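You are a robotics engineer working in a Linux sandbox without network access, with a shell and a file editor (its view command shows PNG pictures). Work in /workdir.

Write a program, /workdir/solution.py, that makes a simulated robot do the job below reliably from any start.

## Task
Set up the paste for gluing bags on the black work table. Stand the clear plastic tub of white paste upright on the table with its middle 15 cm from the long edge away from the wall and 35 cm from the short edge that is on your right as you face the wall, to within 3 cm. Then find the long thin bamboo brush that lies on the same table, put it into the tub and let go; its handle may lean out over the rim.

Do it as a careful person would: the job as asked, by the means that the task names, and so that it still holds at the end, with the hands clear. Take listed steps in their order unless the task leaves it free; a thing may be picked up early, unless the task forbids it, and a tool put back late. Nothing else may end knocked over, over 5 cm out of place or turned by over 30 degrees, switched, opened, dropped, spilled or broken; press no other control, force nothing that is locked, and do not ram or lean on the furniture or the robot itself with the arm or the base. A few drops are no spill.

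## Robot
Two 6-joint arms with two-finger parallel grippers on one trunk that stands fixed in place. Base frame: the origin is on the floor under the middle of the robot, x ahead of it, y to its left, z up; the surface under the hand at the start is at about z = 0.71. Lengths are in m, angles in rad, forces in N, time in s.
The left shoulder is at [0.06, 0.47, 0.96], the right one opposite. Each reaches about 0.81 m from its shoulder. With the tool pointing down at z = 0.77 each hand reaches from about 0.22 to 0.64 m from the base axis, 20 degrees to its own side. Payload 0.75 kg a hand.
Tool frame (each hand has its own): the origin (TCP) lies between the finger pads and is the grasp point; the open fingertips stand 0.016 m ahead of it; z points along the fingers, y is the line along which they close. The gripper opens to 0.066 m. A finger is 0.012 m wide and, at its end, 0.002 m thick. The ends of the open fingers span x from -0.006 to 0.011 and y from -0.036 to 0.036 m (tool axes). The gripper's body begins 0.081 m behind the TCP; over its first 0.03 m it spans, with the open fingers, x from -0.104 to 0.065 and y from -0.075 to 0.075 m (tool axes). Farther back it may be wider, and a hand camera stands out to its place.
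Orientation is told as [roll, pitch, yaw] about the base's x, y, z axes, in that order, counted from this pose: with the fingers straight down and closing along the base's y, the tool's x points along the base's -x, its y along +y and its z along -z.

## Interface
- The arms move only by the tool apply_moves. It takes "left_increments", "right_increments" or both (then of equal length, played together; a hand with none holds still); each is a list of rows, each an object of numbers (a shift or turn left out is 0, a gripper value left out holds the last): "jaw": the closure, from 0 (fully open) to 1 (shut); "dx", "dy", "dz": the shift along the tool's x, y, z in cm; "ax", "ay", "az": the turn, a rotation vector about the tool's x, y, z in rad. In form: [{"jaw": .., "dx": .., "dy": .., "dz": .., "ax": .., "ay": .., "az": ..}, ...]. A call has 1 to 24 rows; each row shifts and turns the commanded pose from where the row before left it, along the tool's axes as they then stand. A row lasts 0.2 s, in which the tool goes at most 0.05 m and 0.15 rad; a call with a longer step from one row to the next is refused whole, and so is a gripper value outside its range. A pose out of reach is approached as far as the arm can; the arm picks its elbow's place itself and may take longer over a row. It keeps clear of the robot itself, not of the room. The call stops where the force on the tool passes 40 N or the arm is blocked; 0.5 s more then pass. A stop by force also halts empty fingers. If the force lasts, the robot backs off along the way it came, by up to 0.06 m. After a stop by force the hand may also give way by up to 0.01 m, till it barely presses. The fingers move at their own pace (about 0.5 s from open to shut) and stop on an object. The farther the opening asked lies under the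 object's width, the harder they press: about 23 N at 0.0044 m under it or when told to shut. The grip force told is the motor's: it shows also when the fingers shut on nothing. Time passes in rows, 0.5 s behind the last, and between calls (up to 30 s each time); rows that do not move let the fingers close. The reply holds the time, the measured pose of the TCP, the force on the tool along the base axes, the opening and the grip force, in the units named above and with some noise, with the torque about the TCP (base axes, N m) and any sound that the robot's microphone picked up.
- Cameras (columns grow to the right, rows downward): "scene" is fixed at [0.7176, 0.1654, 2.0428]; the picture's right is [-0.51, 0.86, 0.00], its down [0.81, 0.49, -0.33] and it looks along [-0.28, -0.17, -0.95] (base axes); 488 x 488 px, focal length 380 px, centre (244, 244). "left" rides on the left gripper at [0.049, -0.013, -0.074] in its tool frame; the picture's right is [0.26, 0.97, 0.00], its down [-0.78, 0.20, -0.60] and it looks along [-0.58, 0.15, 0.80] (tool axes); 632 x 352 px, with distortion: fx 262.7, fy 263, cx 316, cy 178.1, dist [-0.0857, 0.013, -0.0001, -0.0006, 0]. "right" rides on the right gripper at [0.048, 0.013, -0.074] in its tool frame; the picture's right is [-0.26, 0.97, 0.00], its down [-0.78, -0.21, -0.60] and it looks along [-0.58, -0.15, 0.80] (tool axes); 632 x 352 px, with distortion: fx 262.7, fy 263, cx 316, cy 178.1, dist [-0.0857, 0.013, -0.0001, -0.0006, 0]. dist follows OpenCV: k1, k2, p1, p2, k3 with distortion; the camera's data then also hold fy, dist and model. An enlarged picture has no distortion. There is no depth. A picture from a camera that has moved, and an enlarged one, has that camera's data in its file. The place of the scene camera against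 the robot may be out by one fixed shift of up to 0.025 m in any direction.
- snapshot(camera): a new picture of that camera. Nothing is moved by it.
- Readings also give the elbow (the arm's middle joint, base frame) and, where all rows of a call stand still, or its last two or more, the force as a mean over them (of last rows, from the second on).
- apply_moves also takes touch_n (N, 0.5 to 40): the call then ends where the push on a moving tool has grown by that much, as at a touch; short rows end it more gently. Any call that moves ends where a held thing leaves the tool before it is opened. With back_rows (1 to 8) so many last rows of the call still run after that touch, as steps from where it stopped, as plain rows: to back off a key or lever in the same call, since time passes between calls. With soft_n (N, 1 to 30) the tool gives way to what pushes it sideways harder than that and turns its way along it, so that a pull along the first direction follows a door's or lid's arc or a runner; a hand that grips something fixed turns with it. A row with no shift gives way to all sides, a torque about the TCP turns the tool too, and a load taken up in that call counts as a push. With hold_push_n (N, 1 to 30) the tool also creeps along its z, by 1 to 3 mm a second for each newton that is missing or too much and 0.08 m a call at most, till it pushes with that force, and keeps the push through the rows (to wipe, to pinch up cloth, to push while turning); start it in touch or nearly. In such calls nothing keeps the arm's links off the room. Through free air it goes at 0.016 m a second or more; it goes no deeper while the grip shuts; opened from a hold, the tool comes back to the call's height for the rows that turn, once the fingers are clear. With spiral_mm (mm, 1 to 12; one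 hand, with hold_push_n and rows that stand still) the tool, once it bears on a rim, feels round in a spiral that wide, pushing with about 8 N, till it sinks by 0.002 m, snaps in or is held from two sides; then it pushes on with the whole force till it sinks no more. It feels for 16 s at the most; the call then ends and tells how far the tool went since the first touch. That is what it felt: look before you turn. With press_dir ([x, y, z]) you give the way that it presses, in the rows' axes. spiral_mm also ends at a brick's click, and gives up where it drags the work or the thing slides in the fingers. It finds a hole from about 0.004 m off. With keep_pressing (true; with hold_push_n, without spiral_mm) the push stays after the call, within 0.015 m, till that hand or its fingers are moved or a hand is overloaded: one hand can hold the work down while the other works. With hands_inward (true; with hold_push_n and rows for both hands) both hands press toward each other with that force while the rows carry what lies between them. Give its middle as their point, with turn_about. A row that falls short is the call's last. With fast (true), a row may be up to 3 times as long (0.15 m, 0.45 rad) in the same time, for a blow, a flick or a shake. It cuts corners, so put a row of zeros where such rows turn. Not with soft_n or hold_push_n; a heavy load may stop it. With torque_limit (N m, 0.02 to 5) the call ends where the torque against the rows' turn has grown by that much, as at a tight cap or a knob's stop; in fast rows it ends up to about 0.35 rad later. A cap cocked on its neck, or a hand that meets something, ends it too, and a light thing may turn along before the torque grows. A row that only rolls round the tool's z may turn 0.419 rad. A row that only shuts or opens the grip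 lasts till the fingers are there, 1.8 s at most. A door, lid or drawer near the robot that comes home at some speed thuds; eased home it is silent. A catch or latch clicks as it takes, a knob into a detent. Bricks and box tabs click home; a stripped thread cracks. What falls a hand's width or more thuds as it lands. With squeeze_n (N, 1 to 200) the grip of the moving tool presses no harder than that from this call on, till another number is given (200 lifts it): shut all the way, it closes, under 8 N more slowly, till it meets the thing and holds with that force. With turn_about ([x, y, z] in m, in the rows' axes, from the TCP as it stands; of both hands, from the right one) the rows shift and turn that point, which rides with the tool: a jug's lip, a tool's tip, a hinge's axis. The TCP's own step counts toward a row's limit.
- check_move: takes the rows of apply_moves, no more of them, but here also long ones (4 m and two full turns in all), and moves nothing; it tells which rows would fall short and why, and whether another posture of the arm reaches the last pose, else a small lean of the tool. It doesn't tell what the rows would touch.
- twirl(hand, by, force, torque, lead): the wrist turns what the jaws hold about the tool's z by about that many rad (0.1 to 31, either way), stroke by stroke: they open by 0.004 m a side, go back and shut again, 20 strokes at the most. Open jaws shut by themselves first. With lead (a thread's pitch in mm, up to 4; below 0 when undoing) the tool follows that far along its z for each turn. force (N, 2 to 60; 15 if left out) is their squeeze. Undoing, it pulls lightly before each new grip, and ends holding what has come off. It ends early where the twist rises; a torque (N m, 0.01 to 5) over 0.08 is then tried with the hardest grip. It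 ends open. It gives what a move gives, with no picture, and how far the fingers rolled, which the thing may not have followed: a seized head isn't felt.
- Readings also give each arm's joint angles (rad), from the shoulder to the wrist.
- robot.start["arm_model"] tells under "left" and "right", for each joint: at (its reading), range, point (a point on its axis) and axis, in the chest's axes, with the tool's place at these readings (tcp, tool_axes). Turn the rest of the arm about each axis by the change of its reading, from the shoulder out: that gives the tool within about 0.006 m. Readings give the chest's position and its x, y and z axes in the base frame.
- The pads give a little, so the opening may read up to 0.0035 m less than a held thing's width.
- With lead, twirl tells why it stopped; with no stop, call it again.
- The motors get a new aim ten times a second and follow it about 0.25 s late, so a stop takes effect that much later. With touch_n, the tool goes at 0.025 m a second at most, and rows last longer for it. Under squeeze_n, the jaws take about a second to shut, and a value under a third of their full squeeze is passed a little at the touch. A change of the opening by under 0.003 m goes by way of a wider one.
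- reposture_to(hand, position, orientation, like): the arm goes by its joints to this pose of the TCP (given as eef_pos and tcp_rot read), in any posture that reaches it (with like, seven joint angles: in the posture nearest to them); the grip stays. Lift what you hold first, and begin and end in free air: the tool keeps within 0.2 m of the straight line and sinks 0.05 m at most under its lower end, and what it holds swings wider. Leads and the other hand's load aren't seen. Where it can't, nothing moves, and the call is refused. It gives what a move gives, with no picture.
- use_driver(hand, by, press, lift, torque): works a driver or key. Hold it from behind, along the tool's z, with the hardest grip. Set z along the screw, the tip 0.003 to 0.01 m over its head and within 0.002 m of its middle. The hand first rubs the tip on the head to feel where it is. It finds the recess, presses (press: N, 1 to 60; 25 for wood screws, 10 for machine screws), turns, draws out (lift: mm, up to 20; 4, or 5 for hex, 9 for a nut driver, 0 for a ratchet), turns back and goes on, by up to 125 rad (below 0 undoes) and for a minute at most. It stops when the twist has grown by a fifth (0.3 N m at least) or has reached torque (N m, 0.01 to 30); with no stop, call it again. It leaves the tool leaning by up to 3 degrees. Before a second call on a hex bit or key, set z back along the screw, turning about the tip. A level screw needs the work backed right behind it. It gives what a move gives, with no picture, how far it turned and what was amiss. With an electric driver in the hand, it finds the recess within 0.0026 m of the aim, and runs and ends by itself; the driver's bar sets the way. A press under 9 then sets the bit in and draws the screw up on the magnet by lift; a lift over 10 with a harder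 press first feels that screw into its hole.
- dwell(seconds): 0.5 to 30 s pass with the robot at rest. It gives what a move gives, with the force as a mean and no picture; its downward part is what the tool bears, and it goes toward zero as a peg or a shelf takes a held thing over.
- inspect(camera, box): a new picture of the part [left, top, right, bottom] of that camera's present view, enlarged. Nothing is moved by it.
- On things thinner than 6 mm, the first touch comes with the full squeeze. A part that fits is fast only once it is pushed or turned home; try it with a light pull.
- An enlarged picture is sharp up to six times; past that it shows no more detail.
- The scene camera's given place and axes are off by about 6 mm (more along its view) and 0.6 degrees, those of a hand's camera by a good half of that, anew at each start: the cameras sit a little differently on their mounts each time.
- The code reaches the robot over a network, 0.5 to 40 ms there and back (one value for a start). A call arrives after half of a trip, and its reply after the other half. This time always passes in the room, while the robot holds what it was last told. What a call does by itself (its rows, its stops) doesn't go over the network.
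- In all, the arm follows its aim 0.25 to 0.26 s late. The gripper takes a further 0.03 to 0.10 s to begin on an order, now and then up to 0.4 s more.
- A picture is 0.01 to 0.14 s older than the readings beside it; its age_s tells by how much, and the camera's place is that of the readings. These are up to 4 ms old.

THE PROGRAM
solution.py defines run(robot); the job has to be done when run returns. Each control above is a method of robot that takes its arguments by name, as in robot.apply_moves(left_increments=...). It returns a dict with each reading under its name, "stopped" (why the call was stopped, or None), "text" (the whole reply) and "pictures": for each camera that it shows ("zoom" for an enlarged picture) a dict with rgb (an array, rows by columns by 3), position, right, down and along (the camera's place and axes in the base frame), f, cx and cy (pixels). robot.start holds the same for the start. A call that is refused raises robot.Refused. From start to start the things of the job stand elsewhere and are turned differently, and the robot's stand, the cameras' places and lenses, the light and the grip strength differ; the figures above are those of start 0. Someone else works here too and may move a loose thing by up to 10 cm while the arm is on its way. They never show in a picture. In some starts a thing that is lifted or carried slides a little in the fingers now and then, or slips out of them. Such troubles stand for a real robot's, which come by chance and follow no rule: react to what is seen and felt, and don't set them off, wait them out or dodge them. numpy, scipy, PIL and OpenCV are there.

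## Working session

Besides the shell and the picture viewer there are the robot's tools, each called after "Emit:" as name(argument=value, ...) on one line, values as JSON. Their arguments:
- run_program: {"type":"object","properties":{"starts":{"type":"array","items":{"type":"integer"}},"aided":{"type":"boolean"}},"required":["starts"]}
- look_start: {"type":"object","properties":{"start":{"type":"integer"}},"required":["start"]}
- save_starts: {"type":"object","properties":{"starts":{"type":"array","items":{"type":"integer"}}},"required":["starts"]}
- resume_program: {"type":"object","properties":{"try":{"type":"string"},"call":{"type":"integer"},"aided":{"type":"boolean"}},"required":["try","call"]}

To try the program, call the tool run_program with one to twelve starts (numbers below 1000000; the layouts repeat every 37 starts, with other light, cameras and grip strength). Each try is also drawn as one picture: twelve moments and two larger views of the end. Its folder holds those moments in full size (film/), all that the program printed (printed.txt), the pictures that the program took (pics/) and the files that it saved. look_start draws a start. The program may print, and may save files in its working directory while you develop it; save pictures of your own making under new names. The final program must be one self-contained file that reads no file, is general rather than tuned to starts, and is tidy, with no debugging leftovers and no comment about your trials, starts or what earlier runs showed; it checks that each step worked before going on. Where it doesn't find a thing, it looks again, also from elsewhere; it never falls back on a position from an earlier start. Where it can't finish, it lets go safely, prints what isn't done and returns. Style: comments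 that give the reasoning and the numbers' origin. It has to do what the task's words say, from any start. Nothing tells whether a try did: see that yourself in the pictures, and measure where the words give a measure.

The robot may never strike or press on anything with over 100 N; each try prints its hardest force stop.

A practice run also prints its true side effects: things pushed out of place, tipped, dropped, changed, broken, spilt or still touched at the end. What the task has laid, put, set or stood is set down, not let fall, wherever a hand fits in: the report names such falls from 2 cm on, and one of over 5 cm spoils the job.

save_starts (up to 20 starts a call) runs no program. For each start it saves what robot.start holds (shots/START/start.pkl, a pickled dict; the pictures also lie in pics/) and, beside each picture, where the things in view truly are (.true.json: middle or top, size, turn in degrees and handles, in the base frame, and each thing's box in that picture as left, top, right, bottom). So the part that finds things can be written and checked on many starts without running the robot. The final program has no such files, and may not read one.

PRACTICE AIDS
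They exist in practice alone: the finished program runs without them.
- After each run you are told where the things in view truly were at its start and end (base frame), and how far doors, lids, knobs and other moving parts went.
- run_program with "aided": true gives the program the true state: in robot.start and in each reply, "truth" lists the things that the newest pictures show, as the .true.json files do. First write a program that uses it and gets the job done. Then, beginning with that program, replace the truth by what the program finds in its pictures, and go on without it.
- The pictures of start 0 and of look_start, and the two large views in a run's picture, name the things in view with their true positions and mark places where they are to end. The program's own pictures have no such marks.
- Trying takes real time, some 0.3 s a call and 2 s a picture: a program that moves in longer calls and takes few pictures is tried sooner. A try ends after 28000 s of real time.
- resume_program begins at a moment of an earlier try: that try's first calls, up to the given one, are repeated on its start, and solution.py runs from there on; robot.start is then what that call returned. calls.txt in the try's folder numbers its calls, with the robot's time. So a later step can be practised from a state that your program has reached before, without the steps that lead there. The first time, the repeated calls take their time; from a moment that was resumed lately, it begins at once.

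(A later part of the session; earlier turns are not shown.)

```bash
cd /workdir && cat src/20_table.py src/40_brush.py
```

```text
# --------------------------------------------------------------------------
# Finding the table
# --------------------------------------------------------------------------

def search_table(view):
    """The table-sized box whose outline best parts dark inside from light outside."""
    cell = 0.008
    half = TABLE_HALF / cell
    best_score, best = 0.0, None
    for yaw in np.radians(np.arange(0, 180, 1.5)):
        # The arms reach 0.8 m, so 1.3 m round a point ahead of the robot takes in any usable table.
        light, seen, points = view.flatten(view.light, Frame.level(0.5, 0, yaw), (1.3, 1.3), cell)
        seen = seen.astype(np.float32)
        score = np.zeros_like(light)
        for axis in (0, 1):
            step = np.eye(2)[axis]
            rise = slid(light, *(2 * step)) - slid(light, *(-2 * step))
            rise *= slid(seen, *(2 * step)) * slid(seen, *(-2 * step))
            run = int(2 * half[1 - axis]) | 1
            for side in (-1, 1):
                # Clipped, so that a long faint edge counts for more than a short glaring one.
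                edge = cv2.boxFilter(np.clip(side * rise, -0.15, 0.6), -1, (1, run) if axis else (run, 1),
                                     normalize=False, borderType=cv2.BORDER_CONSTANT)
                score += slid(edge, *(side * half[axis] * step))
        index = np.unravel_index(np.argmax(score), score.shape)
        if score[index] > best_score:
            best_score, best = score[index], Frame.level(*points[index][:2], yaw)
    return best


def find_table(view):
    """The table's frame and the error of the scene camera's height, or None.

    The frame's `across` points to the wall, so that `along` points to the right of someone who
    faces it. The robot can't stand in the wall: the long edge nearer to it is the open one.
    """
    table = search_table(view)
    if table is None:
        return None
    if table.across @ table.middle < 0:
        table = table.turned(np.pi)
    half = TABLE_HALF
    spots, normals = [], []
    for axis in (0, 1):
        for side in (-1, 1):
            for run in np.arange(0.08 - half[1 - axis], half[1 - axis] - 0.08, 0.008):  # not the round corners
                spots.append(side * half[axis] * np.eye(2)[axis] + run * np.eye(2)[1 - axis])
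                normals.append(side * np.eye(2)[axis])
    spots, normals = np.array(spots), np.array(normals)
    state = np.r_[table.middle[:2], table.yaw, 0.0]
    for reach in (0.03, 0.015, 0.012):
        table, camera = Frame.level(*state[:3]), view.moved(shift=state[3] * UP)
        steps = np.arange(-reach, reach + 1e-6, 0.001)
        probes = spots[:, None] + normals[:, None] * steps[:, None]
        grey, seen = camera.sample(view.rgb.mean(2), table.point(probes[..., 0], probes[..., 1]))
        rise = cv2.GaussianBlur(np.gradient(grey, axis=1), (9, 1), 1.5)
        at = steps[0] + 0.001 * peak_offset(rise, rise.argmax(1))
        good = seen.all(1) & (grey[:, -3:].mean(1) > 1.6 * grey[:, :3].mean(1))
        if good.sum() < 20:
            return None
        pixels = camera.project(table.point(*(spots + normals * at[:, None]).T))[good]

        def misfit(s):
            top = Frame.level(*s[:3])
            found = top.local(view.moved(shift=s[3] * UP).meet(pixels, top))[:, :2]
            # In units of 1.5 mm; the last term says that the camera's height is good to 25 mm.
            return np.r_[((found - spots[good]) * normals[good]).sum(1) / 0.0015, s[3] / 0.025]

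        fit = least_squares(misfit, state, loss="cauchy", x_scale=0.01)
        state = fit.x
    agreeing = normals[good][np.abs(fit.fun[:-1]) < 2.5]
    # The goal is measured from the front and the right edge: 12 cm of each must really be seen.
    if (agreeing[:, 1] < 0).sum() < 15 or (agreeing[:, 0] > 0).sum() < 15:
        return None
    return Frame.level(*state[:3]), state[3]


# --------------------------------------------------------------------------
# Finding the brush. Its frame lies on its axis, half way along it, and points to the head.
# --------------------------------------------------------------------------

WOOD_CONTRAST = 0.15    # bamboo is warmer than table, paper and floor by about 0.5; grain is 0.05


def wood_contrast(warmth, cell):
    """How much warmer a strip along the rows' direction is than both of its sides.

    Being thin tells the bamboo from the yellow card, whatever the colour of the light.
    """
    strip = cv2.blur(warmth, (int(0.006 / cell) | 1, 3))
    gap = round(0.013 / cell)
    return strip - np.maximum(np.roll(strip, gap, 1), np.roll(strip, -gap, 1))


def search_wood(view, area, half, turns, cell):
    """The most bamboo-like line in the area's plane with its middle within `half` of the area's, or None."""
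    size = np.hypot(*half) + WOOD_LENGTH / 2
    run = int(WOOD_LENGTH / cell) | 1
    best_score, best = 0.05, None      # at least 5 cm of full contrast: more than the bag's slit
    for angle in turns:
        frame = area.turned(angle)
        warmth, seen, points = view.flatten(view.warmth, frame, (size, size), cell)
        seen = cv2.erode(seen.astype(np.uint8), np.ones((3, 3), np.uint8))
        wood = np.clip(wood_contrast(warmth, cell) / (2 * WOOD_CONTRAST), 0, 1) * seen
        score = cell * cv2.boxFilter(wood, -1, (1, run), normalize=False, borderType=cv2.BORDER_CONSTANT)
        score[(np.abs(area.local(points)[..., :2]) > half).any(-1)] = 0
        index = np.unravel_index(np.argmax(score), score.shape)
        if score[index] > best_score:
            best_score, best = score[index], frame.shifted(points[index] - frame.middle)
    return best


def trace_wood(view, line):
    """Follows the bamboo along a rough line. Gives its two ends and whether each is a true one.

    An end is not a true one where the bamboo leaves the picture or goes behind a finger.
    The ends lie in the line's plane, in the line's direction; None if there's too little bamboo.
    """
    cell = 0.001
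    for half_width in (0.026, 0.020, 0.020):
        warmth, seen, points = view.flatten(view.warmth, line, (0.26, half_width), cell)
        edge = 14                                # columns that have no neighbour on one side
        contrast = wood_contrast(warmth, cell)[:, edge:-edge]
        seen = seen[:, seen.shape[1] // 2 - 4:seen.shape[1] // 2 + 5].all(1)
        level = np.median(np.sort(contrast.max(1) * seen)[-50:])
        if level < WOOD_CONTRAST:
            return None
        wood = seen & (contrast.max(1) > 0.45 * level)
        # Bridge glints, paste specks and the tub's rim, then keep the longest stretch.
        wood = cv2.morphologyEx(wood[:, None].astype(np.uint8), cv2.MORPH_CLOSE, np.ones((9, 1), np.uint8))
        count, labels = cv2.connectedComponents(wood)
        if count < 2:
            return None
        rows = np.flatnonzero(labels[:, 0] == 1 + np.argmax(np.bincount(labels[:, 0])[1:]))
        if len(rows) < 40:
            return None
        weight = np.maximum(contrast[rows] - 0.3 * level, 1e-6)
        offsets = (np.arange(contrast.shape[1]) - contrast.shape[1] // 2) * cell
        along = (rows - len(warmth) // 2) * cell
        centre = np.polyval(np.polyfit(along, weight @ offsets / weight.sum(1), 1), along[[0, -1]])
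        ends = line.point(along[[0, -1]], centre)
        line = Frame(ends.mean(0), ends[1] - ends[0], np.cross(line.normal, ends[1] - ends[0]))
    return ends, np.array([seen[max(rows[0] - 8, 0)], seen[min(rows[-1] + 8, len(seen) - 1)]])


def head_evidence(view, ends):
    """For each end of the bamboo, how strongly something thin goes on beyond it."""
    evidence = []
    for end, other in (ends, ends[::-1]):
        points = Frame(end, end - other).point(np.arange(0.005, HEAD_LENGTH - 0.008, 0.001)[:, None],
                                               np.arange(-0.014, 0.0141, 0.001)[None, :])
        colour = np.log(view.sample(view.rgb, points)[0] + 10)
        middle = colour[:, 11:18]
        differs = [np.abs(middle - side.mean(1, keepdims=True)).mean((1, 2))
                   for side in (colour[:, :5], colour[:, -5:])]
        evidence.append(np.minimum(*differs).mean())    # an edge behind it differs on one side only
    return evidence


def rest_of_brush(view, ends, tub):
    """The brush's frame from the bamboo's ends as they seem to lie on the table, or None.

    A picture has no depth. But the brush lies flat, lies across the tub or leans on its rim,
    and of these ways only the true one gives it its known length.
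    """
    butt, neck = ends if np.argmax(head_evidence(view, ends)) else ends[::-1]
    low = np.array([butt, neck + (neck - butt) * HEAD_LENGTH / WOOD_LENGTH])
    high = view.meet(view.project(low), tub.shifted((RIM_HEIGHT + BRUSH_RADIUS) * UP))
    steps = np.linspace(0, 1, 131)

    def within(line, half):
        return (np.abs(tub.local(np.linspace(*line, len(steps)))[:, :2]) < half).all(1)

    ways = [] if within(low, PASTE_HALF).any() else [low]
    over = within(high, RIM_HALF)
    if over[len(over) // 2] and not over[0] and not over[-1]:
        ways.append(high)
    for k in np.flatnonzero(over[1:] != over[:-1]):
        down = int(steps[k] < 0.5)          # the longer side of the rim goes down
        if over[k + down] == in_paste(low[down], tub):
            way = low.copy()
            way[1 - down] += (high - low)[1 - down] / abs(steps[k] - down)
            ways.append(way)
    errors = [abs(np.linalg.norm(tip - butt) - 2 * BRUSH_HALF) for butt, tip in ways]
    if min(errors, default=np.inf) > 0.03:       # more is a partly hidden brush, or something else
        return None
    butt, tip = ways[np.argmin(errors)]
    return Frame((butt + tip) / 2, tip - butt)


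def sight_brush(view, guess, window, tcp):
    """The brush's frame near a guess as a hand camera shows it, and the hand's error of tilt, or None.

    The error is known where both ends of the bamboo show: 1 degree changes its length by 6 mm.
    """
    line = search_wood(view, guess, (window + 0.03, window), np.radians(np.arange(-15, 16, 3)), 0.002)
    traced = line and trace_wood(view, line)
    if not traced:
        return None
    ends, true_ends = traced
    tilt = np.zeros(3)
    if true_ends.all():
        pixels = view.project(ends)

        def ends_at(angle):
            return view.moved(rotvec=angle * guess.across, about=tcp).meet(pixels, guess)

        angle = min(np.arange(-0.2, 0.2, 0.002), key=lambda a: np.hypot(
            (np.linalg.norm(np.subtract(*ends_at(a))) - WOOD_LENGTH) / 0.006, a / 0.06))
        ends, tilt = ends_at(angle), angle * guess.across
    along = unit(ends[1] - ends[0])
    if true_ends.any():
        middle = (ends + np.outer((BRUSH_HALF, -NECK), along))[true_ends].mean(0)
    else:
        middle = ends[0] + along * ((guess.middle - ends[0]) @ along)
    return Frame(middle, along), tilt


def brush_points(brush):
    return brush.point(np.linspace(-BRUSH_HALF, BRUSH_HALF, 40))


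def lies_in(brush, tub):
    tip = brush.point(BRUSH_HALF)
    return bool(in_paste(tip, tub)) and tip[2] < TABLE_Z + 0.02
```

```bash
cd /workdir && cat src/50_arm.py src/55_plan.py
```

```text
# --------------------------------------------------------------------------
# The arms
# --------------------------------------------------------------------------

TOOL_DOWN = np.diag([-1.0, 1.0, -1.0])   # the tool's axes (columns) at roll, pitch and yaw 0
FULL_OPENING = 0.066
FINGERTIP = 0.016          # ahead of the TCP
# From the arm model: the links' lengths, and the joints' ends less a reserve for corrections.
UPPER_ARM, FOREARM, WRIST_TO_TCP = 0.306, 0.300, 0.200
LOWEST_UPPER_ARM = 0.153   # its angle above the level, with the shoulder joint at its end
TWIST_LIMIT = 2.7          # the last joint turns 3.05 either way
ABOVE_ALL = TABLE_Z + 0.15     # a height of the TCP that clears the tub and the paper stacks


class Trouble(Exception):
    """A step did not work out, and the table has to be looked at anew."""


class Pose:
    """A place of the TCP and the tool's axes as columns."""

    def __init__(self, point, axes):
        self.point, self.axes = np.array(point, float), axes

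    @staticmethod
    def facing(point, yaw, lean=(0, 0, 0)):
        """Fingers down and the hand's camera looking along `yaw`, then leant by a rotation vector."""
        return Pose(point, turn(lean) @ turn(yaw * UP) @ TOOL_DOWN)

    def on(self, frame):
        """For a grip, which is a pose in a thing's own axes: the hand's pose with the thing at `frame`."""
        return Pose(frame.point(*self.point), frame.axes @ self.axes)

    def shifted(self, by):
        return Pose(self.point + by, self.axes)

    def backed(self, distance):
        return self.shifted(-distance * self.axes[:, 2])

    def tilted(self, rotvec):
        return Pose(self.point, turn(rotvec) @ self.axes)

    def place(self, points):
        return self.point + points @ self.axes.T

    def lean_and_yaw(self):
        axis = np.cross(-UP, self.axes[:, 2])
        lean = axis / np.sinc(np.arccos(np.clip(-self.axes[2, 2], -1, 1)) / np.pi)
        level = turn(-lean) @ self.axes @ TOOL_DOWN
        return lean, np.arctan2(level[1, 0], level[0, 0])


def finger_points(opening, side, margin=0.0):
    """Points on one finger in tool axes: a wedge that is widest 55 mm behind the TCP."""
    points = []
    for z in np.linspace(FINGERTIP + margin, -0.055, 10):
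        width, thickness = (np.interp(-z, (-FINGERTIP, 0.055), span) for span in ((0.007, 0.028), (0.002, 0.024)))
        points += [(x, side * (opening / 2 + y), z)
                   for x in np.linspace(-1, 1, 5) * (width + margin) for y in (-margin, thickness + margin)]
    return np.array(points)


def hand_points(opening):
    """Points about 1 cm apart on the parts of the hand that come near things, in tool axes.

    The outer measures are the given ones; the shapes between them are from pictures of the hand.
    """
    def face(x_span, half_y, z):
        return [(x, y, z) for x in np.linspace(*x_span, 6) for y in np.linspace(-half_y, half_y, 15)]

    return np.r_[finger_points(opening, -1), finger_points(opening, 1),
                 face((-0.025, 0.025), 0.075, -0.081),       # the fingers' rail
                 face((0.035, 0.065), 0.025, -0.066),        # the camera
                 face((-0.104, -0.04), 0.035, -0.098)]       # the box opposite to it


class Arm:
    """Moves one arm to poses in the base frame.

    The rows of a call go on from the last commanded pose, which the soft joints trail by up to
    a centimetre. So that pose is kept here as `aim`, and `settle` takes out what is left.
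    """

    def __init__(self, robot, side, readings):
        self.robot, self.side, self.readings = robot, side, readings
        self.shoulder = np.add(robot.start["chest position"], robot.start["arm_model"][side]["point"][1])
        # Over the robot's own bench: clear of the room, and out of the scene camera's way.
        self.home = Pose.facing((0.12, 0.22 * np.sign(self.shoulder[1]), 1.02), 0.0)
        self.aim = self.pose

    @property
    def pose(self):
        axes = Rotation.from_euler("xyz", self.readings[self.side + "_tcp_rot"]).as_matrix() @ TOOL_DOWN
        return Pose(self.readings[self.side + "_eef_pos"], axes)

    @property
    def opening(self):
        return self.readings[self.side + "_opening"]

    # ---- What the arm can reach ----

    def wrist(self, pose):
        return pose.backed(WRIST_TO_TCP).point - self.shoulder

    def azimuth(self, pose):
        x, y, _ = self.wrist(pose)
        return np.arctan2(y, x)

    def twist(self, pose):
        """About what the last joint reads in this pose."""
        return wrap(pose.lean_and_yaw()[1] - self.azimuth(pose))

    def forearm(self, pose, upper_arm_angle):
        elbow = UPPER_ARM * (np.cos(upper_arm_angle) * heading(self.azimuth(pose)) + np.sin(upper_arm_angle) * UP)
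        return self.wrist(pose) - elbow

    def slack(self, pose):
        """How much farther out the wrist could go."""
        slope = np.arcsin(unit(self.wrist(pose))[2])
        return FOREARM - np.linalg.norm(self.forearm(pose, max(slope, LOWEST_UPPER_ARM)))

    def reaches(self, pose, reserve=0.015):
        wrist = self.wrist(pose)
        if self.slack(pose) < reserve or abs(self.twist(pose)) > TWIST_LIMIT:
            return False
        angle = np.arcsin(unit(wrist)[2]) + np.arccos(np.linalg.norm(wrist) / (UPPER_ARM + FOREARM))
        # With the hand in line with the forearm, the wrist would have to spin to follow small moves.
        return unit(self.forearm(pose, angle)) @ pose.axes[:, 2] < np.cos(0.25)

    def drawn_in(self, pose, reserve=0.015):
        """The pose, moved level toward the shoulder as far as it must be to be in reach."""
        for _ in range(3):
            pose = pose.shifted(min(self.slack(pose) - reserve, 0) * heading(self.azimuth(pose)))
        return pose

    def can_follow(self, *poses):
        reply = self.robot.check_move(**{self.side + "_increments": self.rows(poses, 1.0, 1.2)})
        return "would fall short" not in reply["text"]

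    # ---- Moving ----

    def rows(self, poses, step, turn_step):
        """Rows along straight lines from the aim. The hand turns the way round that the last joint allows."""
        rows, start = [], self.aim
        for end in poses:
            first, last = (np.r_[p.point, p.lean_and_yaw()[0], self.azimuth(p) + self.twist(p)]
                           for p in (start, end))
            change = last - first
            angle = np.linalg.norm(change[3:6]) + abs(change[6])
            count = int(max(np.linalg.norm(change[:3]) / step, angle / turn_step)) + 1
            for state in np.linspace(first, last, count + 1)[1:]:
                pose = Pose.facing(state[:3], state[6], state[3:6])
                shift = 100 * start.axes.T @ (pose.point - start.point)
                spin = Rotation.from_matrix(start.axes.T @ pose.axes).as_rotvec()
                rows.append(dict(zip(("dx", "dy", "dz", "ax", "ay", "az"), np.r_[shift, spin].tolist())))
                start = pose
        return rows

    def play(self, rows, **options):
        for first in range(0, len(rows), 24):
            try:
                reply = self.robot.apply_moves(**{self.side + "_increments": rows[first:first + 24]}, **options)
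                self.readings.update(reply)
                stopped = reply["stopped"] or ("out of reach" if "out of reach" in reply["text"] else None)
            except self.robot.Refused as refusal:
                stopped = refusal
            if stopped:
                self.aim = self.pose
                raise Trouble(f"the {self.side} arm stopped: {stopped}")

    def move(self, *poses, step=0.04, opening=None):
        poses = [self.drawn_in(pose, 0.003) for pose in poses]
        rows = self.rows(poses, step, min(5 * step, 0.14))
        if opening is not None:
            rows[0]["jaw"] = 1 - opening / FULL_OPENING
        self.aim = poses[-1]
        self.play(rows)
        # The joints' give explains 1 to 2 cm; more means that the arm was kept from its way.
        if np.linalg.norm(self.pose.point - self.aim.point) > 0.04:
            self.aim = self.pose
            raise Trouble(f"the {self.side} arm stayed short of its aim")

    def settle(self, pose, tolerance=0.003):
        """Adds what is missing to the aim, slowly, until the readings say that the tool is there."""
        for _ in range(4):
            missing = pose.point - self.pose.point
            spin = Rotation.from_matrix(pose.axes @ self.pose.axes.T).as_rotvec()
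            if np.linalg.norm(missing) < tolerance and np.linalg.norm(spin) < 0.03:
                return
            self.move(self.aim.shifted(0.9 * missing).tilted(0.9 * spin), step=0.012)

    def grip(self, opening, squeeze=200):
        self.play([{"jaw": 1 - opening / FULL_OPENING}], squeeze_n=squeeze)

    def touch_down(self, rows):
        """Creeps along the fingers for so many rows, until they rest on something with 2 N."""
        self.play([{"dz": 0.0}] * rows, hold_push_n=2)
        self.aim = self.pose

    def look(self):
        view = View(self.robot.snapshot(camera=self.side)["pictures"][self.side])
        for side in (-1, 1):
            view.hide(self.pose.place(finger_points(self.opening, side, margin=0.003)))
        return view

    def park(self):
        """Backs the fingers out of whatever they are in, rises and goes home."""
        if np.linalg.norm(self.pose.point - self.home.point) < 0.03:
            return
        if self.pose.point[2] < ABOVE_ALL:
            clear = self.pose.backed(0.06)
            self.move(clear, clear.shifted(max(ABOVE_ALL - clear.point[2], 0) * UP), step=0.02)
        self.move(self.home, opening=FULL_OPENING)


# --------------------------------------------------------------------------
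# Choosing grips
# --------------------------------------------------------------------------

def wall_grip(wall, side):
    """One finger inside a wall of the tub (0 to 3, short ones even) and one outside, 14 mm under the rim.

    The pads lean as the wall does. A short wall takes 2 degrees more, by which the far end sags.
    """
    distance, lean = ((0.094, np.radians(24)), (0.063, np.radians(18)))[wall % 2]
    outward = wall * np.pi / 2
    return Pose.facing(distance * heading(outward) + 0.056 * UP, outward + side * np.pi / 2,
                       lean * heading(outward + np.pi / 2))


def brush_grip(yaw, shift, pitch, roll=0.0):
    """Across the handle with the fingertips level with its underside; `pitch` leans the hand to the butt."""
    return Pose.facing((shift, 0, 0), yaw, (roll, -pitch, 0)).backed(FINGERTIP - BRUSH_RADIUS)


def brush_in_tub(tub):
    """The brush at rest in the tub: its tip in the paste, its handle on the rim of a short wall.

    The tip is 18 mm short of the far wall's foot, and the brush's middle is 42 mm inside the rim,
    so it goes in and stays in even if it is 2 cm out along its length.
    """
    tip = tub.point(PASTE_HALF[0] - 0.018, 0, PASTE_HEIGHT)
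    along = unit(tip - tub.point(-RIM_HALF[0], 0, RIM_HEIGHT + BRUSH_RADIUS))
    return Frame(tip - BRUSH_HALF * along, along)


def tub_look(grasp, tub):
    """A pose near a grasp from which the whole tub shows beyond the fingertips."""
    return Pose(tub.point(0, 0, RIM_HEIGHT / 2) - grasp.axes @ (-0.09, 0, 0.18), grasp.axes)


def brush_look(grasp, brush):
    """A pose over one end of the brush, from which all of it shows between the open fingers."""
    back = np.sign(grasp.axes[:, 0] @ brush.along) * brush.along
    return Pose.facing(brush.middle + 0.11 * back + 0.12 * UP, grasp.lean_and_yaw()[1])


BRUSH_OPENING = 0.034       # 11 mm of room on either side of the handle
HAND_AT_BRUSH = hand_points(BRUSH_OPENING)
HAND_AT_TUB = hand_points(FULL_OPENING)
MARGIN = 0.012              # between the hand and a thing that it must not touch


def strain(arm, *poses):
    """A cost for poses near the arm's ends, where the hand truly lies up to 10 degrees from its reading."""
    return sum(max(1 - arm.slack(p) / 0.12, 0) ** 2 + 0.05 * arm.twist(p) ** 2 for p in poses)


def farthest_leg(arm, grip, tub, goal):
    """The tub's frame as near to the goal as this grip can bring it, or None. Its yaw stays."""
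    way = (goal.middle - tub.middle) * (1, 1, 0)
    ends = (tub.shifted(share * way) for share in np.arange(1, 0.25, -0.05))
    return next((end for end in ends if arm.reaches(grip.on(end), 0.02)), None)


def tub_plans(arms, tub, brush, goal):
    """(arm, grip) for moving the tub, best first. What one arm leaves of the way, a later round does."""
    plans = []
    for arm, wall, side in product(arms, range(4), (-1, 1)):
        grip = wall_grip(wall, side)
        grasp, end = grip.on(tub), farthest_leg(arm, grip, tub, goal)
        if end is None or not arm.reaches(grasp, 0.02) or not arm.reaches(arm.drawn_in(tub_look(grasp, tub), 0.02)):
            continue
        if brush and cdist(grasp.place(HAND_AT_TUB), brush_points(brush)).min() < MARGIN + BRUSH_RADIUS:
            continue
        # A short wall is better to see, and has more room inside it for the finger.
        cost = strain(arm, grasp, grip.on(end)) + wall % 2 + 30 * np.linalg.norm((end.middle - goal.middle)[:2])
        plans.append((cost, arm, grip))
    return [plan[1:] for plan in sorted(plans, key=lambda plan: plan[0])]


def brush_plans(arms, brush, tub, ends, paper_under):
    """(arm, grip when taking, grip when laying, end) for bringing the brush to one of `ends`, best first.

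    The handle is round, so a hand that has to roll to reach it can stand upright again to lay it.
    """
    plans = []
    for arm, yaw, shift, pitch in product(arms, (0, np.pi), (0.015, -0.005, 0.035), np.radians((10, 0, 20))):
        laying = brush_grip(yaw, shift, pitch)
        end_costs = [(strain(arm, laying.on(end)), k) for k, end in enumerate(ends)
                     if arm.reaches(laying.on(end), 0.02)
                     and gap_to_tub(laying.on(end).place(HAND_AT_BRUSH), tub) > 1.5 * MARGIN]
        for roll in np.radians((0, -10, 10, -20, 20)) if end_costs else ():
            taking = brush_grip(yaw, shift, pitch, roll)
            grasp = taking.on(brush)
            hand = grasp.place(HAND_AT_BRUSH)
            if not arm.reaches(grasp) or gap_to_tub(hand, tub) < MARGIN:
                continue
            # The stacks of paper are 9 cm high, and a picture doesn't tell them from a flat sheet.
            low = np.maximum(TABLE_Z + 0.09 + MARGIN - hand[:, 2], 0) * paper_under(hand)
            # The first of each choice is the best: the most room in the tub, and the most of it in view.
            oddness = 0.2 * yaw + 20 * abs(shift - 0.015) + 2 * abs(pitch - np.radians(10)) + 8 * roll ** 2
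            cost = strain(arm, grasp) + min(end_costs)[0] + 40 * low.max() + oddness
            plans.append((cost, arm, taking, laying, ends[min(end_costs)[1]]))
    return [plan[1:] for plan in sorted(plans, key=lambda plan: plan[0])]
```

```bash
cd /workdir && cat dev/spy.py dev/t_look.py dev/show.py dev/common.py dev/build.sh; ls runs/008_start3
```

```text
# ---- development only: logs every call beside the truth ----
import pickle as _pickle, traceback as _tb
np.set_printoptions(precision=4, suppress=True, linewidth=200)
_run = run
class _Spy:
    def __init__(s, robot):
        s._r, s.start, s.Refused, s.log = robot, robot.start, robot.Refused, []
        s.note('start', {}, robot.start)
    def note(s, name, kw, r):
        s.log.append((name, kw, dict(r)))
        t = {x['name']: x for x in r.get('truth', []) or []}
        out = f"#{len(s.log)-1} {name[:5]}"
        if name == 'apply_moves':
            h = 'left' if 'left_increments' in kw else 'right'
            out += f" t={r['clock']} {h[0]} {r[h+'_eef_pos']} o={r[h+'_opening']} F={r[h+'_ft_force']}"
            if 'hold_push_n' in kw: out += ' push'
            if r['stopped']: out += f" STOP {r['stopped']}"
            extra = [k for k in r if not k.startswith(('left', 'right', 'chest')) and k not in ('clock', 'text', 'truth', 'pictures', 'stopped')]
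            for k in extra: out += f" [{k}: {r[k]}]"
        elif name == 'check_move': out += ' ' + r['text'][:150]
        elif name == 'snapshot': out += ' ' + kw['camera']
        for k, n in (('clear paste tub', 'T'), ('bamboo paste brush', 'B')):
            if k in t:
                v = f" | {n} {t[k]['centre']} y{t[k]['yaw']:.0f} t{t[k]['tilt']} z{t[k]['foot_top_z'][0]}"
                if s.__dict__.get(n) != v: out += v
                s.__dict__[n] = v
        print(out)
    def __getattr__(s, name):
        f = getattr(s._r, name)
        def call(**kw):
            r = f(**kw); s.note(name, kw, r); return r
        return call
def _wrap(name):
    f = getattr(Job, name)
    def g(self, arm, guess, window, tilt):
        r = f(self, arm, guess, window, tilt)
        print('   ', name, (guess.local(r[0].middle) * 1000).round(0), 'yaw', round(np.degrees(wrap(r[0].yaw - guess.yaw)), 1), 'tilt', np.degrees(r[1][:2]).round(1), 'at', r[0].middle)
        return r
    setattr(Job, name, g)
_wrap('see_tub'); _wrap('see_brush')
_sv = Job.survey
def _survey(self):
    t, b = _sv(self)
    print('    survey tub', t.middle, round(np.degrees(t.yaw)), 'off', (self.goal.local(t.middle)[:2] * 1000).round(0), 'brush', b and (b.middle, round(np.degrees(b.yaw)), round(np.degrees(b.slope))))
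    return t, b
Job.survey = _survey
ROUNDS = 7
def run(robot):
    spy = _Spy(robot)
    import builtins, sys, io
    buf = io.StringIO(); old = sys.stdout; sys.stdout = buf
    try:
        _run(spy)
    except Exception:
        print(_tb.format_exc()); buf.write('CRASH\n')
    finally:
        sys.stdout = old
        open('trace.txt', 'w').write(buf.getvalue())
        _pickle.dump(spy.log, open('log.pkl', 'wb'))
        print('\n'.join(l[:110] for l in buf.getvalue().splitlines() if l[0] not in '# '))
exec(open('dev/common.py').read())
# usage: run:call,call ...   replays hand sightings of the tub from the true frame
def hand_view(L,c):
    h=L[c][1]['camera'];last=[l[2] for l in L[:c] if 'left_opening' in l[2]][-1]
    v=View(L[c][2]['pictures'][h]);P=Pose(last[h+'_eef_pos'],rot_of(last[h+'_tcp_rot']))
    for sd in (-1,1): v.hide(P.place(finger_points(last[h+'_opening'],sd,0.003)))
    return v,P
def last_truth(L,c,name):
    for l in L[c::-1]:
        for t in l[2].get('truth',[]) or []:
            if t['name']==name: return t
if __name__=='__main__':
  ims=[]
  for a in sys.argv[1:]:
    d,cs=a.split(':'); L=pickle.load(open(f'runs/{d}/log.pkl','rb'))
    for c in map(int,cs.split(',')):
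        v,P=hand_view(L,c);t=tplace(last_truth(L,c,'clear paste tub'))
        R=search_paste(v,t,(0.03,0.03),np.radians(np.arange(-15,16,7.5)))+around(t,0.02)
        S=[TubSighting(v,r,P.point) for r in R];b=max(S,key=lambda s:s.score)
        print(d,c,((b.tub.middle-t.middle)*1000).round(0),np.degrees(b.tub.yaw-t.yaw).round(1),np.degrees(b.tilt[:2]).round(1),b.score,b.agrees,[int(s.score) for s in S])
        im=(np.clip(v.rgb/255,0,1)**0.7*255*(0.7+0.3*v.free[...,None])).astype(np.uint8);draw_tub(im,b.view,b.tub,(0,255,0));label(im,f'{d} #{c} {b.agrees}');ims.append(im)
  sheet(ims,'dev/m1.png',3,0.95)
exec(open('dev/common.py').read())
# usage: cols scale run:call,call ...
ims=[]
for a in sys.argv[3:]:
    d,cs=a.split(':'); L=pickle.load(open(glob.glob(f'runs/{d}/log.pkl')[0],'rb'))
    for c in cs.split(','):
        im=list(L[int(c)][2]['pictures'].values())[0]['rgb'].copy()
        if im.shape[0]>400: im=cv2.resize(im,(440,440),interpolation=cv2.INTER_AREA) if any(i.shape[0]<400 for i in ims) else im
        label(im,f'{d} #{c}'); ims.append(im)
sheet(ims,'dev/m1.png',int(sys.argv[1]),float(sys.argv[2]))
import sys,time,glob,pickle,json,os; sys.path.insert(0,'dev')
from ortho import truth,start
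from lib0 import rot_of,thing
for _f in sorted(glob.glob('src/*.py')): exec(compile(open(_f).read(),_f,'exec'))
np.set_printoptions(precision=4,suppress=True,linewidth=200)
def tplace(t): return Frame.level(t['centre'][0],t['centre'][1],np.radians(t['yaw']))
def draw_tub(im,view,tub,col):
    for u,v in view.project(tub.point(*TubSighting.SPOTS.T)):
        if abs(u)<2000 and abs(v)<2000: cv2.circle(im,(int(u*16-8),int(v*16-8)),12,col,-1,cv2.LINE_AA,4)
def sheet(ims,out,cols,scale=1):
    ims=[cv2.resize(i,None,fx=scale,fy=scale,interpolation=cv2.INTER_AREA) for i in ims]
    h=max(i.shape[0] for i in ims);w=max(i.shape[1] for i in ims)
    M=np.zeros(((len(ims)+cols-1)//cols*h,cols*w,3),np.uint8)
    for k,i in enumerate(ims): M[k//cols*h:k//cols*h+i.shape[0],k%cols*w:k%cols*w+i.shape[1]]=i
    cv2.imwrite(out,M[...,::-1])
def label(im,s): cv2.putText(im,s,(4,18),0,0.6,(255,0,0),2)
#!/bin/bash
cd /workdir
if [ "$1" = spy ]; then cat src/*.py dev/spy.py $2 > solution.py; else cat src/*.py > solution.py; fi
python3 -c "import ast;ast.parse(open('solution.py').read())" && wc -l solution.py
calls.txt
film
film.png
log.pkl
pics
printed.txt
solution.py
trace.txt
```

```bash
cd /workdir && cut -c1-230 runs/008_start3/trace.txt | sed -n 1,110p
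```

```text
#1 apply t=2.1 l [0.1208, 0.2179, 1.0199] o=0.0659 F=[4.2, -11.5, 3.5]
#2 apply t=3.9 r [0.1227, -0.2188, 1.0181] o=0.0659 F=[3.0, 11.9, 5.8]
#3 snaps scene
#4 snaps scene
#5 inspe
#6 inspe
    survey tub [0.31   0.0602 0.71  ] -90 off [-197.  -64.] brush (array([ 0.5393, -0.2724,  0.7157]), 111, 0)
#7 check every row is in reach
#8 apply t=10.2 r [0.2187, -0.0163, 0.9114] o=0.0659 F=[-5.6, -13.4, 1.0]
#9 snaps right
    see_tub [-39.  19.   1.] yaw 0.5 tilt [ 0.3 -0.9] at [0.329  0.0987 0.7111]
#10 apply t=12.6 r [0.3291, -0.0188, 0.8215] o=0.0659 F=[-10.6, -12.6, 3.6]
#11 snaps right
    see_tub [ 1. -1.  2.] yaw 0.1 tilt [ 1. -1.] at [0.328  0.0972 0.7126]
#12 apply t=14.5 r [0.331, -0.0001, 0.7738] o=0.0659 F=[-8.7, -14.8, 5.3]
#13 apply t=15.2 r [0.3278, 0.0038, 0.7686] o=0.0659 F=[-9.2, -14.1, 4.8]
#14 snaps right
    see_tub [ 0.  7. -5.] yaw 0.1 tilt [1.4 1.4] at [0.3354 0.0968 0.7079]
#15 apply t=16.7 r [0.329, 0.0062, 0.7699] o=0.0051 F=[-7.2, -11.3, 5.0] | T [0.327, 0.102, 0.747] y-90 t1 z0.709
#16 apply t=17.6 r [0.3271, 0.0033, 0.7777] o=0.0047 F=[4.9, 6.7, -6.5] | T [0.326, 0.098, 0.75] y-90 t4 z0.707
#17 apply t=18.6 r [0.3254, 0.0005, 0.7825] o=0.0043 F=[9.2, 12.1, -9.9] | T [0.323, 0.094, 0.752] y-90 t6 z0.706
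#18 apply t=19.3 r [0.3267, 0.0027, 0.7919] o=0.0043 F=[10.4, 15.2, -8.1] | T [0.325, 0.097, 0.762] y-90 t5 z0.718
#19 apply t=22.0 r [0.389, -0.1901, 0.8008] o=0.0043 F=[13.2, 8.7, -10.1] | T [0.387, -0.096, 0.772] y-90 t4 z0.729
#20 apply t=22.7 r [0.3898, -0.1927, 0.7997] o=0.0043 F=[9.6, 5.5, -5.2] | T [0.388, -0.098, 0.771] y-90 t4 z0.728
#21 apply t=23.6 r [0.3917, -0.1946, 0.7987] o=0.0043 F=[0.9, 1.3, -0.4] | T [0.39, -0.101, 0.769] y-90 t5 z0.725
#22 apply t=24.3 r [0.3917, -0.1946, 0.7985] o=0.0043 F=[-5.7, -3.6, 2.7] | T [0.391, -0.101, 0.769] y-90 t5 z0.725
#23 apply t=25.0 r [0.3898, -0.1943, 0.7939] o=0.0043 F=[-7.2, -3.5, 3.5] | T [0.388, -0.1, 0.764] y-90 t5 z0.721
#24 apply t=26.0 r [0.3907, -0.1919, 0.7758] o=0.0047 F=[-6.1, -4.3, 10.0] | T [0.388, -0.097, 0.749] y-90 t3 z0.708
#25 apply t=26.7 r [0.3905, -0.1935, 0.7701] o=0.0055 F=[-9.7, -7.7, 11.1] | T [0.389, -0.098, 0.747] y-90 t1 z0.709
#26 apply t=28.6 r [0.3906, -0.1933, 0.7702] o=0.0499 F=[-3.0, -1.1, -0.1] | T [0.389, -0.098, 0.745] y-90 t0 z0.71
#27 apply t=30.3 r [0.3869, -0.2172, 0.8485] o=0.0499 F=[-3.7, 0.1, -10.7]
#28 apply t=32.5 r [0.1202, -0.2212, 1.011] o=0.0659 F=[1.1, 0.7, -7.6]
#29 snaps scene
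#30 inspe
#31 inspe
    survey tub [ 0.3897 -0.0951  0.71  ] -90 off [-4. -2.] brush (array([ 0.5582, -0.2339,  0.7157]), 111, 0)
#32 check every row is in reach
#33 apply t=38.2 r [0.5934, -0.3333, 0.8359] o=0.0659 F=[-24.4, -5.7, 0.7]
#34 snaps right
    see_brush [-0.  4.  0.] yaw 1.3 tilt [-0. -0.] at [ 0.5548 -0.2352  0.7157]
#35 apply t=40.5 r [0.5562, -0.2292, 0.7762] o=0.0339 F=[2.7, 0.2, 4.7]
#36 snaps right
    see_brush [-2.  0.  0.] yaw -0.5 tilt [-0. -0.] at [ 0.5554 -0.2376  0.7157]
#37 apply t=41.6 r [0.5506, -0.225, 0.7416] o=0.0339 F=[5.8, 2.1, 3.8]
#38 apply t=42.6 r [0.549, -0.2241, 0.7363] o=0.0339 F=[-8.2, -3.2, 4.0]
#39 snaps right
    see_brush [-1.  0.  0.] yaw -0.1 tilt [-0. -0.] at [ 0.5546 -0.2369  0.7157]
#40 apply t=45.1 r [0.5474, -0.2244, 0.7281] o=0.0331 F=[-19.2, -10.3, 8.8] push
#41 apply t=46.0 r [0.5479, -0.2236, 0.7281] o=0.0203 F=[-17.6, -9.1, 8.2]
#42 apply t=47.4 r [0.5481, -0.2235, 0.7281] o=0.0199 F=[-17.3, -8.8, 7.9] push
#43 apply t=48.3 r [0.5484, -0.2232, 0.728] o=0.0086 F=[-7.3, -2.9, 7.1] | B [0.552, -0.233, 0.715] y112 t0 z0.71
#44 apply t=50.2 r [0.5418, -0.2259, 0.8297] o=0.0086 F=[-2.8, -0.8, -8.5] | B [0.545, -0.236, 0.817] y112 t3 z0.81
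#45 apply t=52.1 r [0.3869, -0.2108, 0.871] o=0.0086 F=[13.6, 12.8, -6.1] | B [0.388, -0.225, 0.866] y90 t28 z0.799
#46 snaps right | B [0.387, -0.225, 0.866] y90 t28 z0.799
#47 apply t=53.5 r [0.3841, -0.2132, 0.9161] o=0.0086 F=[-0.9, -1.5, -8.8] | B [0.385, -0.228, 0.912] y90 t29 z0.843
#48 apply t=56.8 r [0.4169, -0.3584, 0.8482] o=0.0086 F=[14.1, 4.7, -3.2] | B [0.406, -0.358, 0.836] y0 t1 z0.83
#49 apply t=58.5 r [0.4207, -0.3577, 0.7522] o=0.0086 F=[3.1, 1.3, 6.2] | B [0.41, -0.356, 0.74] y0 t1 z0.732
#50 apply t=59.4 r [0.4209, -0.3574, 0.7511] o=0.0094 F=[0.0, 0.4, 3.7] | B [0.41, -0.356, 0.739] y0 t1 z0.73
#51 apply t=60.3 r [0.418, -0.3609, 0.7312] o=0.0094 F=[-1.0, -0.7, 5.2] | B [0.408, -0.359, 0.719] y0 t1 z0.711
#52 apply t=61.6 r [0.4174, -0.3605, 0.7304] o=0.0304 F=[-1.1, 0.7, -2.2] | B [0.408, -0.36, 0.715] y-1 t0 z0.709
Looking again: the tub isn't where it was.
#53 apply t=63.5 r [0.4014, -0.3608, 0.8453] o=0.0304 F=[-1.8, -0.6, -10.4]
#54 apply t=65.8 r [0.121, -0.2216, 1.0097] o=0.0659 F=[-1.5, -2.8, -9.0]
#55 snaps scene
#56 inspe
#57 inspe
    survey tub [ 0.3863 -0.0965  0.71  ] -90 off [-4. -2.] brush (array([ 0.4004, -0.3611,  0.7157]), 0, 0)
#58 check every row is in reach
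#59 apply t=70.3 r [0.2884, -0.3581, 0.8353] o=0.0659 F=[-3.5, -1.0, 5.3]
#60 snaps right
    see_brush [8. 4. 0.] yaw -0.3 tilt [-0.  -1.1] at [ 0.408  -0.3572  0.7157]
#61 apply t=72.6 r [0.4098, -0.366, 0.7683] o=0.0339 F=[-11.4, -4.0, 5.8]
#62 snaps right
    see_brush [-1.  0.  0.] yaw 0.1 tilt [-0.  -1.1] at [ 0.4065 -0.3568  0.7157]
#63 apply t=73.8 r [0.4183, -0.3613, 0.7404] o=0.0339 F=[-10.7, -2.7, 7.0]
#64 apply t=74.5 r [0.4191, -0.3603, 0.7379] o=0.0339 F=[-11.0, -3.5, 8.0]
#65 snaps right
    see_brush [ 2. -0.  0.] yaw -0.0 tilt [-0.  -1.1] at [ 0.4095 -0.3571  0.7157]
#66 apply t=77.0 r [0.4216, -0.3595, 0.7305] o=0.0343 F=[-14.4, -3.9, 12.2] push
#67 apply t=78.0 r [0.4224, -0.3589, 0.7302] o=0.0203 F=[-7.1, -2.4, 7.4] | B [0.408, -0.36, 0.715] y0 t0 z0.709
#68 apply t=79.3 r [0.4226, -0.3586, 0.7294] o=0.0203 F=[-12.7, -5.4, 14.2] push | B [0.408, -0.359, 0.715] y0 t0 z0.709
#69 apply t=80.2 r [0.4238, -0.3587, 0.7291] o=0.0086 F=[-11.8, -2.7, 8.8] | B [0.409, -0.355, 0.715] y1 t5 z0.709
#70 apply t=82.1 r [0.4187, -0.3598, 0.8434] o=0.0086 F=[-2.8, -0.9, -10.1] | B [0.404, -0.357, 0.83] y0 t5 z0.82
#71 apply t=85.6 r [0.394, -0.2096, 0.8839] o=0.0086 F=[-12.5, -12.8, -1.0] | B [0.394, -0.228, 0.879] y89 t28 z0.814
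#72 snaps right
#73 apply t=86.8 r [0.3936, -0.2102, 0.903] o=0.0086 F=[-1.3, -2.0, -8.3] | B [0.394, -0.228, 0.899] y90 t29 z0.83
#74 apply t=90.1 r [0.4261, -0.3544, 0.8488] o=0.0086 F=[15.4, 6.4, -3.8] | B [0.412, -0.354, 0.835] y0 t5 z0.829
#75 apply t=91.8 r [0.4299, -0.3538, 0.7522] o=0.0086 F=[4.5, 2.7, 6.2] | B [0.416, -0.352, 0.738] y0 t4 z0.728
#76 apply t=93.0 r [0.4288, -0.3541, 0.7504] o=0.0094 F=[2.8, 2.3, 3.6] | B [0.415, -0.352, 0.736] y0 t4 z0.727
#77 apply t=94.0 r [0.4267, -0.3574, 0.732] o=0.0094 F=[-0.4, 1.0, 5.8] | B [0.413, -0.356, 0.718] y0 t3 z0.71
#78 apply t=94.7 r [0.4268, -0.3588, 0.729] o=0.0094 F=[-1.4, -2.1, 7.2] | B [0.413, -0.357, 0.715] y-1 t2 z0.709
#79 apply t=96.0 r [0.427, -0.3583, 0.7288] o=0.0304 F=[-2.2, -0.2, 0.3] | B [0.413, -0.357, 0.715] y-1 t0 z0.709
Looking again: the tub isn't where it was.
#80 apply t=97.9 r [0.4126, -0.3588, 0.8456] o=0.0304 F=[-1.1, -1.6, -10.2]
#81 apply t=100.4 r [0.123, -0.2219, 1.0091] o=0.0659 F=[-0.8, -1.6, -9.3]
#82 snaps scene
#83 inspe
#84 inspe
    survey tub [ 0.3939 -0.0926  0.71  ] -90 off [-4. -2.] brush (array([ 0.4134, -0.3549,  0.7157]), 0, 0)
#85 check every row is in reach
#86 apply t=104.8 r [0.3006, -0.3547, 0.8355] o=0.0659 F=[-8.8, -3.4, 3.3]
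#87 snaps right
    see_brush [-0. -0.  0.] yaw -0.3 tilt [-0.  -1.1] at [ 0.4133 -0.3551  0.7157]
#88 apply t=107.0 r [0.4173, -0.3547, 0.7696] o=0.0339 F=[-10.8, -3.4, 5.5] | B [0.385, -0.395, 0.715] y0 t0 z0.709
#89 snaps right
    see_brush [-16. -17.   0.] yaw 0.2 tilt [-0.  -1.1] at [ 0.3965 -0.372   0.7157]
#90 apply t=108.2 r [0.4245, -0.3699, 0.7411] o=0.0339 F=[-9.1, -2.4, 6.6] | B [0.367, -0.419, 0.715] y0 t0 z0.709
#91 apply t=108.9 r [0.4257, -0.3712, 0.7382] o=0.0339 F=[-7.3, -1.4, 6.8]
#92 snaps right
Looking again: the brush isn't where it was.
```

```bash
cd /workdir && for s in 5 10 6 8 1; do echo "== $s"; grep -B3 -n "Looking again" runs/008_start$s/trace.txt | cut -c1-200 | head -50; done
```

```text
== 5
15-#12 apply t=13.6 l [0.367, 0.2061, 0.7699] o=0.0659 F=[-9.1, 6.3, 6.4]
16-#13 apply t=14.3 l [0.3658, 0.2029, 0.7655] o=0.0659 F=[-7.9, 7.5, 6.9]
17-#14 snaps left
18:Looking again: the tub isn't where it was.
--
75-#63 apply t=71.6 r [0.4191, -0.3161, 0.7314] o=0.0094 F=[0.0, -0.2, 6.2] | B [0.414, -0.314, 0.72] y2 t1 z0.712
76-#64 apply t=72.3 r [0.4192, -0.3161, 0.7297] o=0.0094 F=[2.2, 3.6, 6.4] | B [0.415, -0.314, 0.718] y2 t1 z0.71
77-#65 apply t=73.7 r [0.4191, -0.3161, 0.7296] o=0.0304 F=[-0.2, -0.5, -0.5] | B [0.415, -0.314, 0.715] y2 t0 z0.709
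78:Looking again: the tub isn't where it was.
--
106-#89 apply t=105.5 r [0.4183, -0.3159, 0.7321] o=0.0094 F=[1.9, 1.0, 7.3] | B [0.413, -0.314, 0.718] y2 t1 z0.71
107-#90 apply t=106.2 r [0.4173, -0.3165, 0.7288] o=0.0094 F=[2.6, 1.9, 8.1] | B [0.412, -0.315, 0.715] y2 t0 z0.709
108-#91 apply t=107.6 r [0.4173, -0.3165, 0.7288] o=0.0302 F=[0.7, 0.3, -1.4]
109:Looking again: the tub isn't where it was.
--
138-#116 apply t=139.4 r [0.418, -0.3177, 0.732] o=0.0094 F=[3.9, 0.7, 5.3] | B [0.414, -0.316, 0.72] y1 t0 z0.714
139-#117 apply t=140.1 r [0.4164, -0.3164, 0.7282] o=0.0094 F=[2.4, 1.0, 4.9] | B [0.412, -0.314, 0.716] y2 t0 z0.71
140-#118 apply t=141.5 r [0.4164, -0.316, 0.7279] o=0.0304 F=[1.6, 1.2, -0.6] | B [0.412, -0.314, 0.715] y2 t0 z0.709
141:Looking again: the tub isn't where it was.
--
171-#144 apply t=174.6 r [0.4131, -0.3162, 0.7277] o=0.0093 F=[-4.9, -2.2, 6.8] | B [0.407, -0.314, 0.716] y2 t1 z0.709
172-#145 apply t=175.3 r [0.4141, -0.3156, 0.7271] o=0.0093 F=[-8.9, -4.1, 8.9] | B [0.408, -0.314, 0.716] y2 t1 z0.709
173-#146 apply t=176.7 r [0.4144, -0.3157, 0.7272] o=0.0302 F=[0.4, -0.2, 1.4] | B [0.408, -0.314, 0.715] y2 t0 z0.709
174:Looking again: the tub isn't where it was.
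--
203-#171 apply t=208.7 r [0.4162, -0.3162, 0.7327] o=0.0094 F=[2.2, 2.8, 5.7] | B [0.411, -0.314, 0.721] y2 t0 z0.715
204-#172 apply t=209.4 r [0.4163, -0.3186, 0.7288] o=0.0094 F=[2.4, 1.5, 6.7] | B [0.411, -0.316, 0.717] y2 t1 z0.71
205-#173 apply t=210.7 r [0.4162, -0.3187, 0.7287] o=0.0304 F=[0.2, -0.8, -0.2] | B [0.411, -0.317, 0.715] y2 t0 z0.709
206:Looking again: the tub isn't where it was.
== 10
15-#12 apply t=15.2 l [0.5289, 0.2427, 0.7765] o=0.066 F=[-14.3, 6.4, 4.6]
16-#13 apply t=15.9 l [0.5328, 0.2377, 0.7743] o=0.066 F=[-15.7, 7.3, 4.5]
17-#14 snaps left
18:Looking again: the tub isn't where it was.
--
73-#61 apply t=77.3 r [0.2617, -0.2674, 0.754] o=0.0107 F=[2.7, 2.2, 5.7] | B [0.254, -0.263, 0.746] y-53 t15 z0.707
74-#62 apply t=78.7 r [0.2545, -0.2747, 0.7293] o=0.0088 F=[3.8, 3.0, 7.1] | B [0.245, -0.271, 0.718] y-47 t1 z0.71
75-#63 apply t=79.6 r [0.2534, -0.2753, 0.7282] o=0.0298 F=[-1.9, -2.8, 4.5] | B [0.245, -0.271, 0.715] y-47 t0 z0.709
76:Looking again: the tub isn't where it was.
--
100-#86 check right hand would fall short: row 1, 2, 3, 4 (row 1: the arm would meet the robot's body; short by 0.02 m and 0.087 rad; another posture of the arm rea
101-#87 check right hand would fall short: row 1, 2, 3, 4 (row 1: the arm would meet the robot's body; short by 0.02 m and 0.087 rad; another posture of the arm rea
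102-#88 check right hand would fall short: row 3, 4 (row 3: the arm would meet the robot's body; short by 0.035 m and 0.035 rad; another posture of the arm reaches 
103:Looking again: no hand can reach the brush.
--
125-#109 check right hand would fall short: row 1, 2, 3, 4 (row 1: the arm would meet the robot's body; short by 0.02 m and 0.087 rad; another posture of the arm rea
126-#110 check right hand would fall short: row 1, 2, 3, 4 (row 1: the arm would meet the robot's body; short by 0.02 m and 0.087 rad; another posture of the arm rea
127-#111 check right hand would fall short: row 3, 4 (row 3: the arm would meet the robot's body; short by 0.035 m and 0.035 rad; another posture of the arm reaches 
128:Looking again: no hand can reach the brush.
--
150-#132 check right hand would fall short: row 1, 2, 3, 4 (row 1: the arm would meet the robot's body; short by 0.02 m and 0.087 rad; another posture of the arm rea
151-#133 check right hand would fall short: row 1, 2, 3, 4 (row 1: the arm would meet the robot's body; short by 0.02 m and 0.087 rad; another posture of the arm rea
152-#134 check right hand would fall short: row 3, 4 (row 3: the arm would meet the robot's body; short by 0.035 m and 0.035 rad; another posture of the arm reaches 
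153:Looking again: no hand can reach the brush.
--
175-#155 check right hand would fall short: row 1, 2, 3, 4 (row 1: the arm would meet the robot's body; short by 0.02 m and 0.087 rad; another posture of the arm rea
176-#156 check right hand would fall short: row 1, 2, 3, 4 (row 1: the arm would meet the robot's body; short by 0.02 m and 0.087 rad; another posture of the arm rea
177-#157 check right hand would fall short: row 3, 4 (row 3: the arm would meet the robot's body; short by 0.035 m and 0.035 rad; another posture of the arm reaches 
178:Looking again: no hand can reach the brush.
== 6
58-#49 apply t=64.2 r [0.4077, -0.3527, 0.7498] o=0.0093 F=[0.5, 1.7, 3.9] | B [0.417, -0.354, 0.74] y178 t2 z0.732
59-#50 apply t=65.1 r [0.4059, -0.3536, 0.7311] o=0.0093 F=[2.7, 0.9, 5.4] | B [0.415, -0.355, 0.721] y177 t2 z0.712
60-#51 apply t=66.0 r [0.4049, -0.3538, 0.7301] o=0.0302 F=[-4.8, -2.8, 4.5] | B [0.415, -0.355, 0.715] y177 t0 z0.709
61:Looking again: the tub isn't where it was.
== 8
41-#34 apply t=37.3 r [0.4134, -0.2665, 0.7411] o=0.0341 F=[1.5, -0.7, 5.8] | B [0.516, -0.244, 0.715] y175 t0 z0.709
42-#35 apply t=38.0 r [0.4119, -0.266, 0.7375] o=0.0341 F=[5.6, 1.5, 5.3]
43-#36 snaps right
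44:Looking again: the brush isn't where it was.
--
77-#64 apply t=74.5 r [0.3886, -0.357, 0.7318] o=0.0092 F=[0.2, -0.8, 5.6] | B [0.404, -0.358, 0.721] y177 t1 z0.715
78-#65 apply t=75.2 r [0.3869, -0.357, 0.7284] o=0.0092 F=[-6.5, -1.6, 6.9] | B [0.403, -0.358, 0.718] y176 t1 z0.711
79-#66 apply t=76.1 r [0.3873, -0.3566, 0.7276] o=0.0301 F=[-5.5, -1.5, 6.1] | B [0.402, -0.358, 0.715] y176 t0 z0.709
80:Looking again: the tub isn't where it was.
== 1
96-#83 apply t=93.1 r [0.2929, -0.1817, 0.8383] o=0.066 F=[-7.4, -8.3, 3.1]
97-#84 snaps right
98-    see_brush [29. 20.  0.] yaw 4.8 tilt [0.2 1.6] at [ 0.4344 -0.1751  0.7157]
99:Looking again: a thing isn't where the scene camera showed it.
--
110-#94 apply t=106.2 r [0.293, -0.1816, 0.8399] o=0.066 F=[-7.4, -7.3, 2.3]
111-#95 snaps right
112-    see_brush [29. 21.  0.] yaw 4.7 tilt [0.1 1.4] at [ 0.4365 -0.1747  0.7157]
113:Looking again: a thing isn't where the scene camera showed it.
--
124-#105 apply t=119.8 l [0.4181, 0.0571, 0.9116] o=0.066 F=[-14.5, 13.1, -3.0]
125-#106 snaps left
126-    see_tub [ 34. -65.   5.] yaw -2.3 tilt [ 0.2 -1.1] at [ 0.4427 -0.0511  0.7154]
127:Looking again: a thing isn't where the scene camera showed it.
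--
137-#115 apply t=132.6 r [0.2919, -0.1838, 0.8401] o=0.066 F=[-7.1, -8.5, 3.3]
138-#116 snaps right
139-    see_brush [31. 21.  0.] yaw 4.7 tilt [0.1 1.3] at [ 0.4367 -0.1749  0.7157]
140:Looking again: a thing isn't where the scene camera showed it.
```

```bash
cd /workdir && for s in 3 5 10 6 8; do echo "== $s"; awk '/snaps (left|right)/{c=$1; getline n; if (n !~ /see_/) print c, $3}' runs/008_start$s/trace.txt | tr '\n' ';'; echo; done
```

```text
== 3
#46 right;#72 right;#92 right;#112 right;#138 right;#164 right;
== 5
#14 left;#58 right;#84 right;#111 right;#138 right;#166 right;
== 10
#14 left;#57 right;
== 6
#45 right;
== 8
#36 right;#59 right;
```

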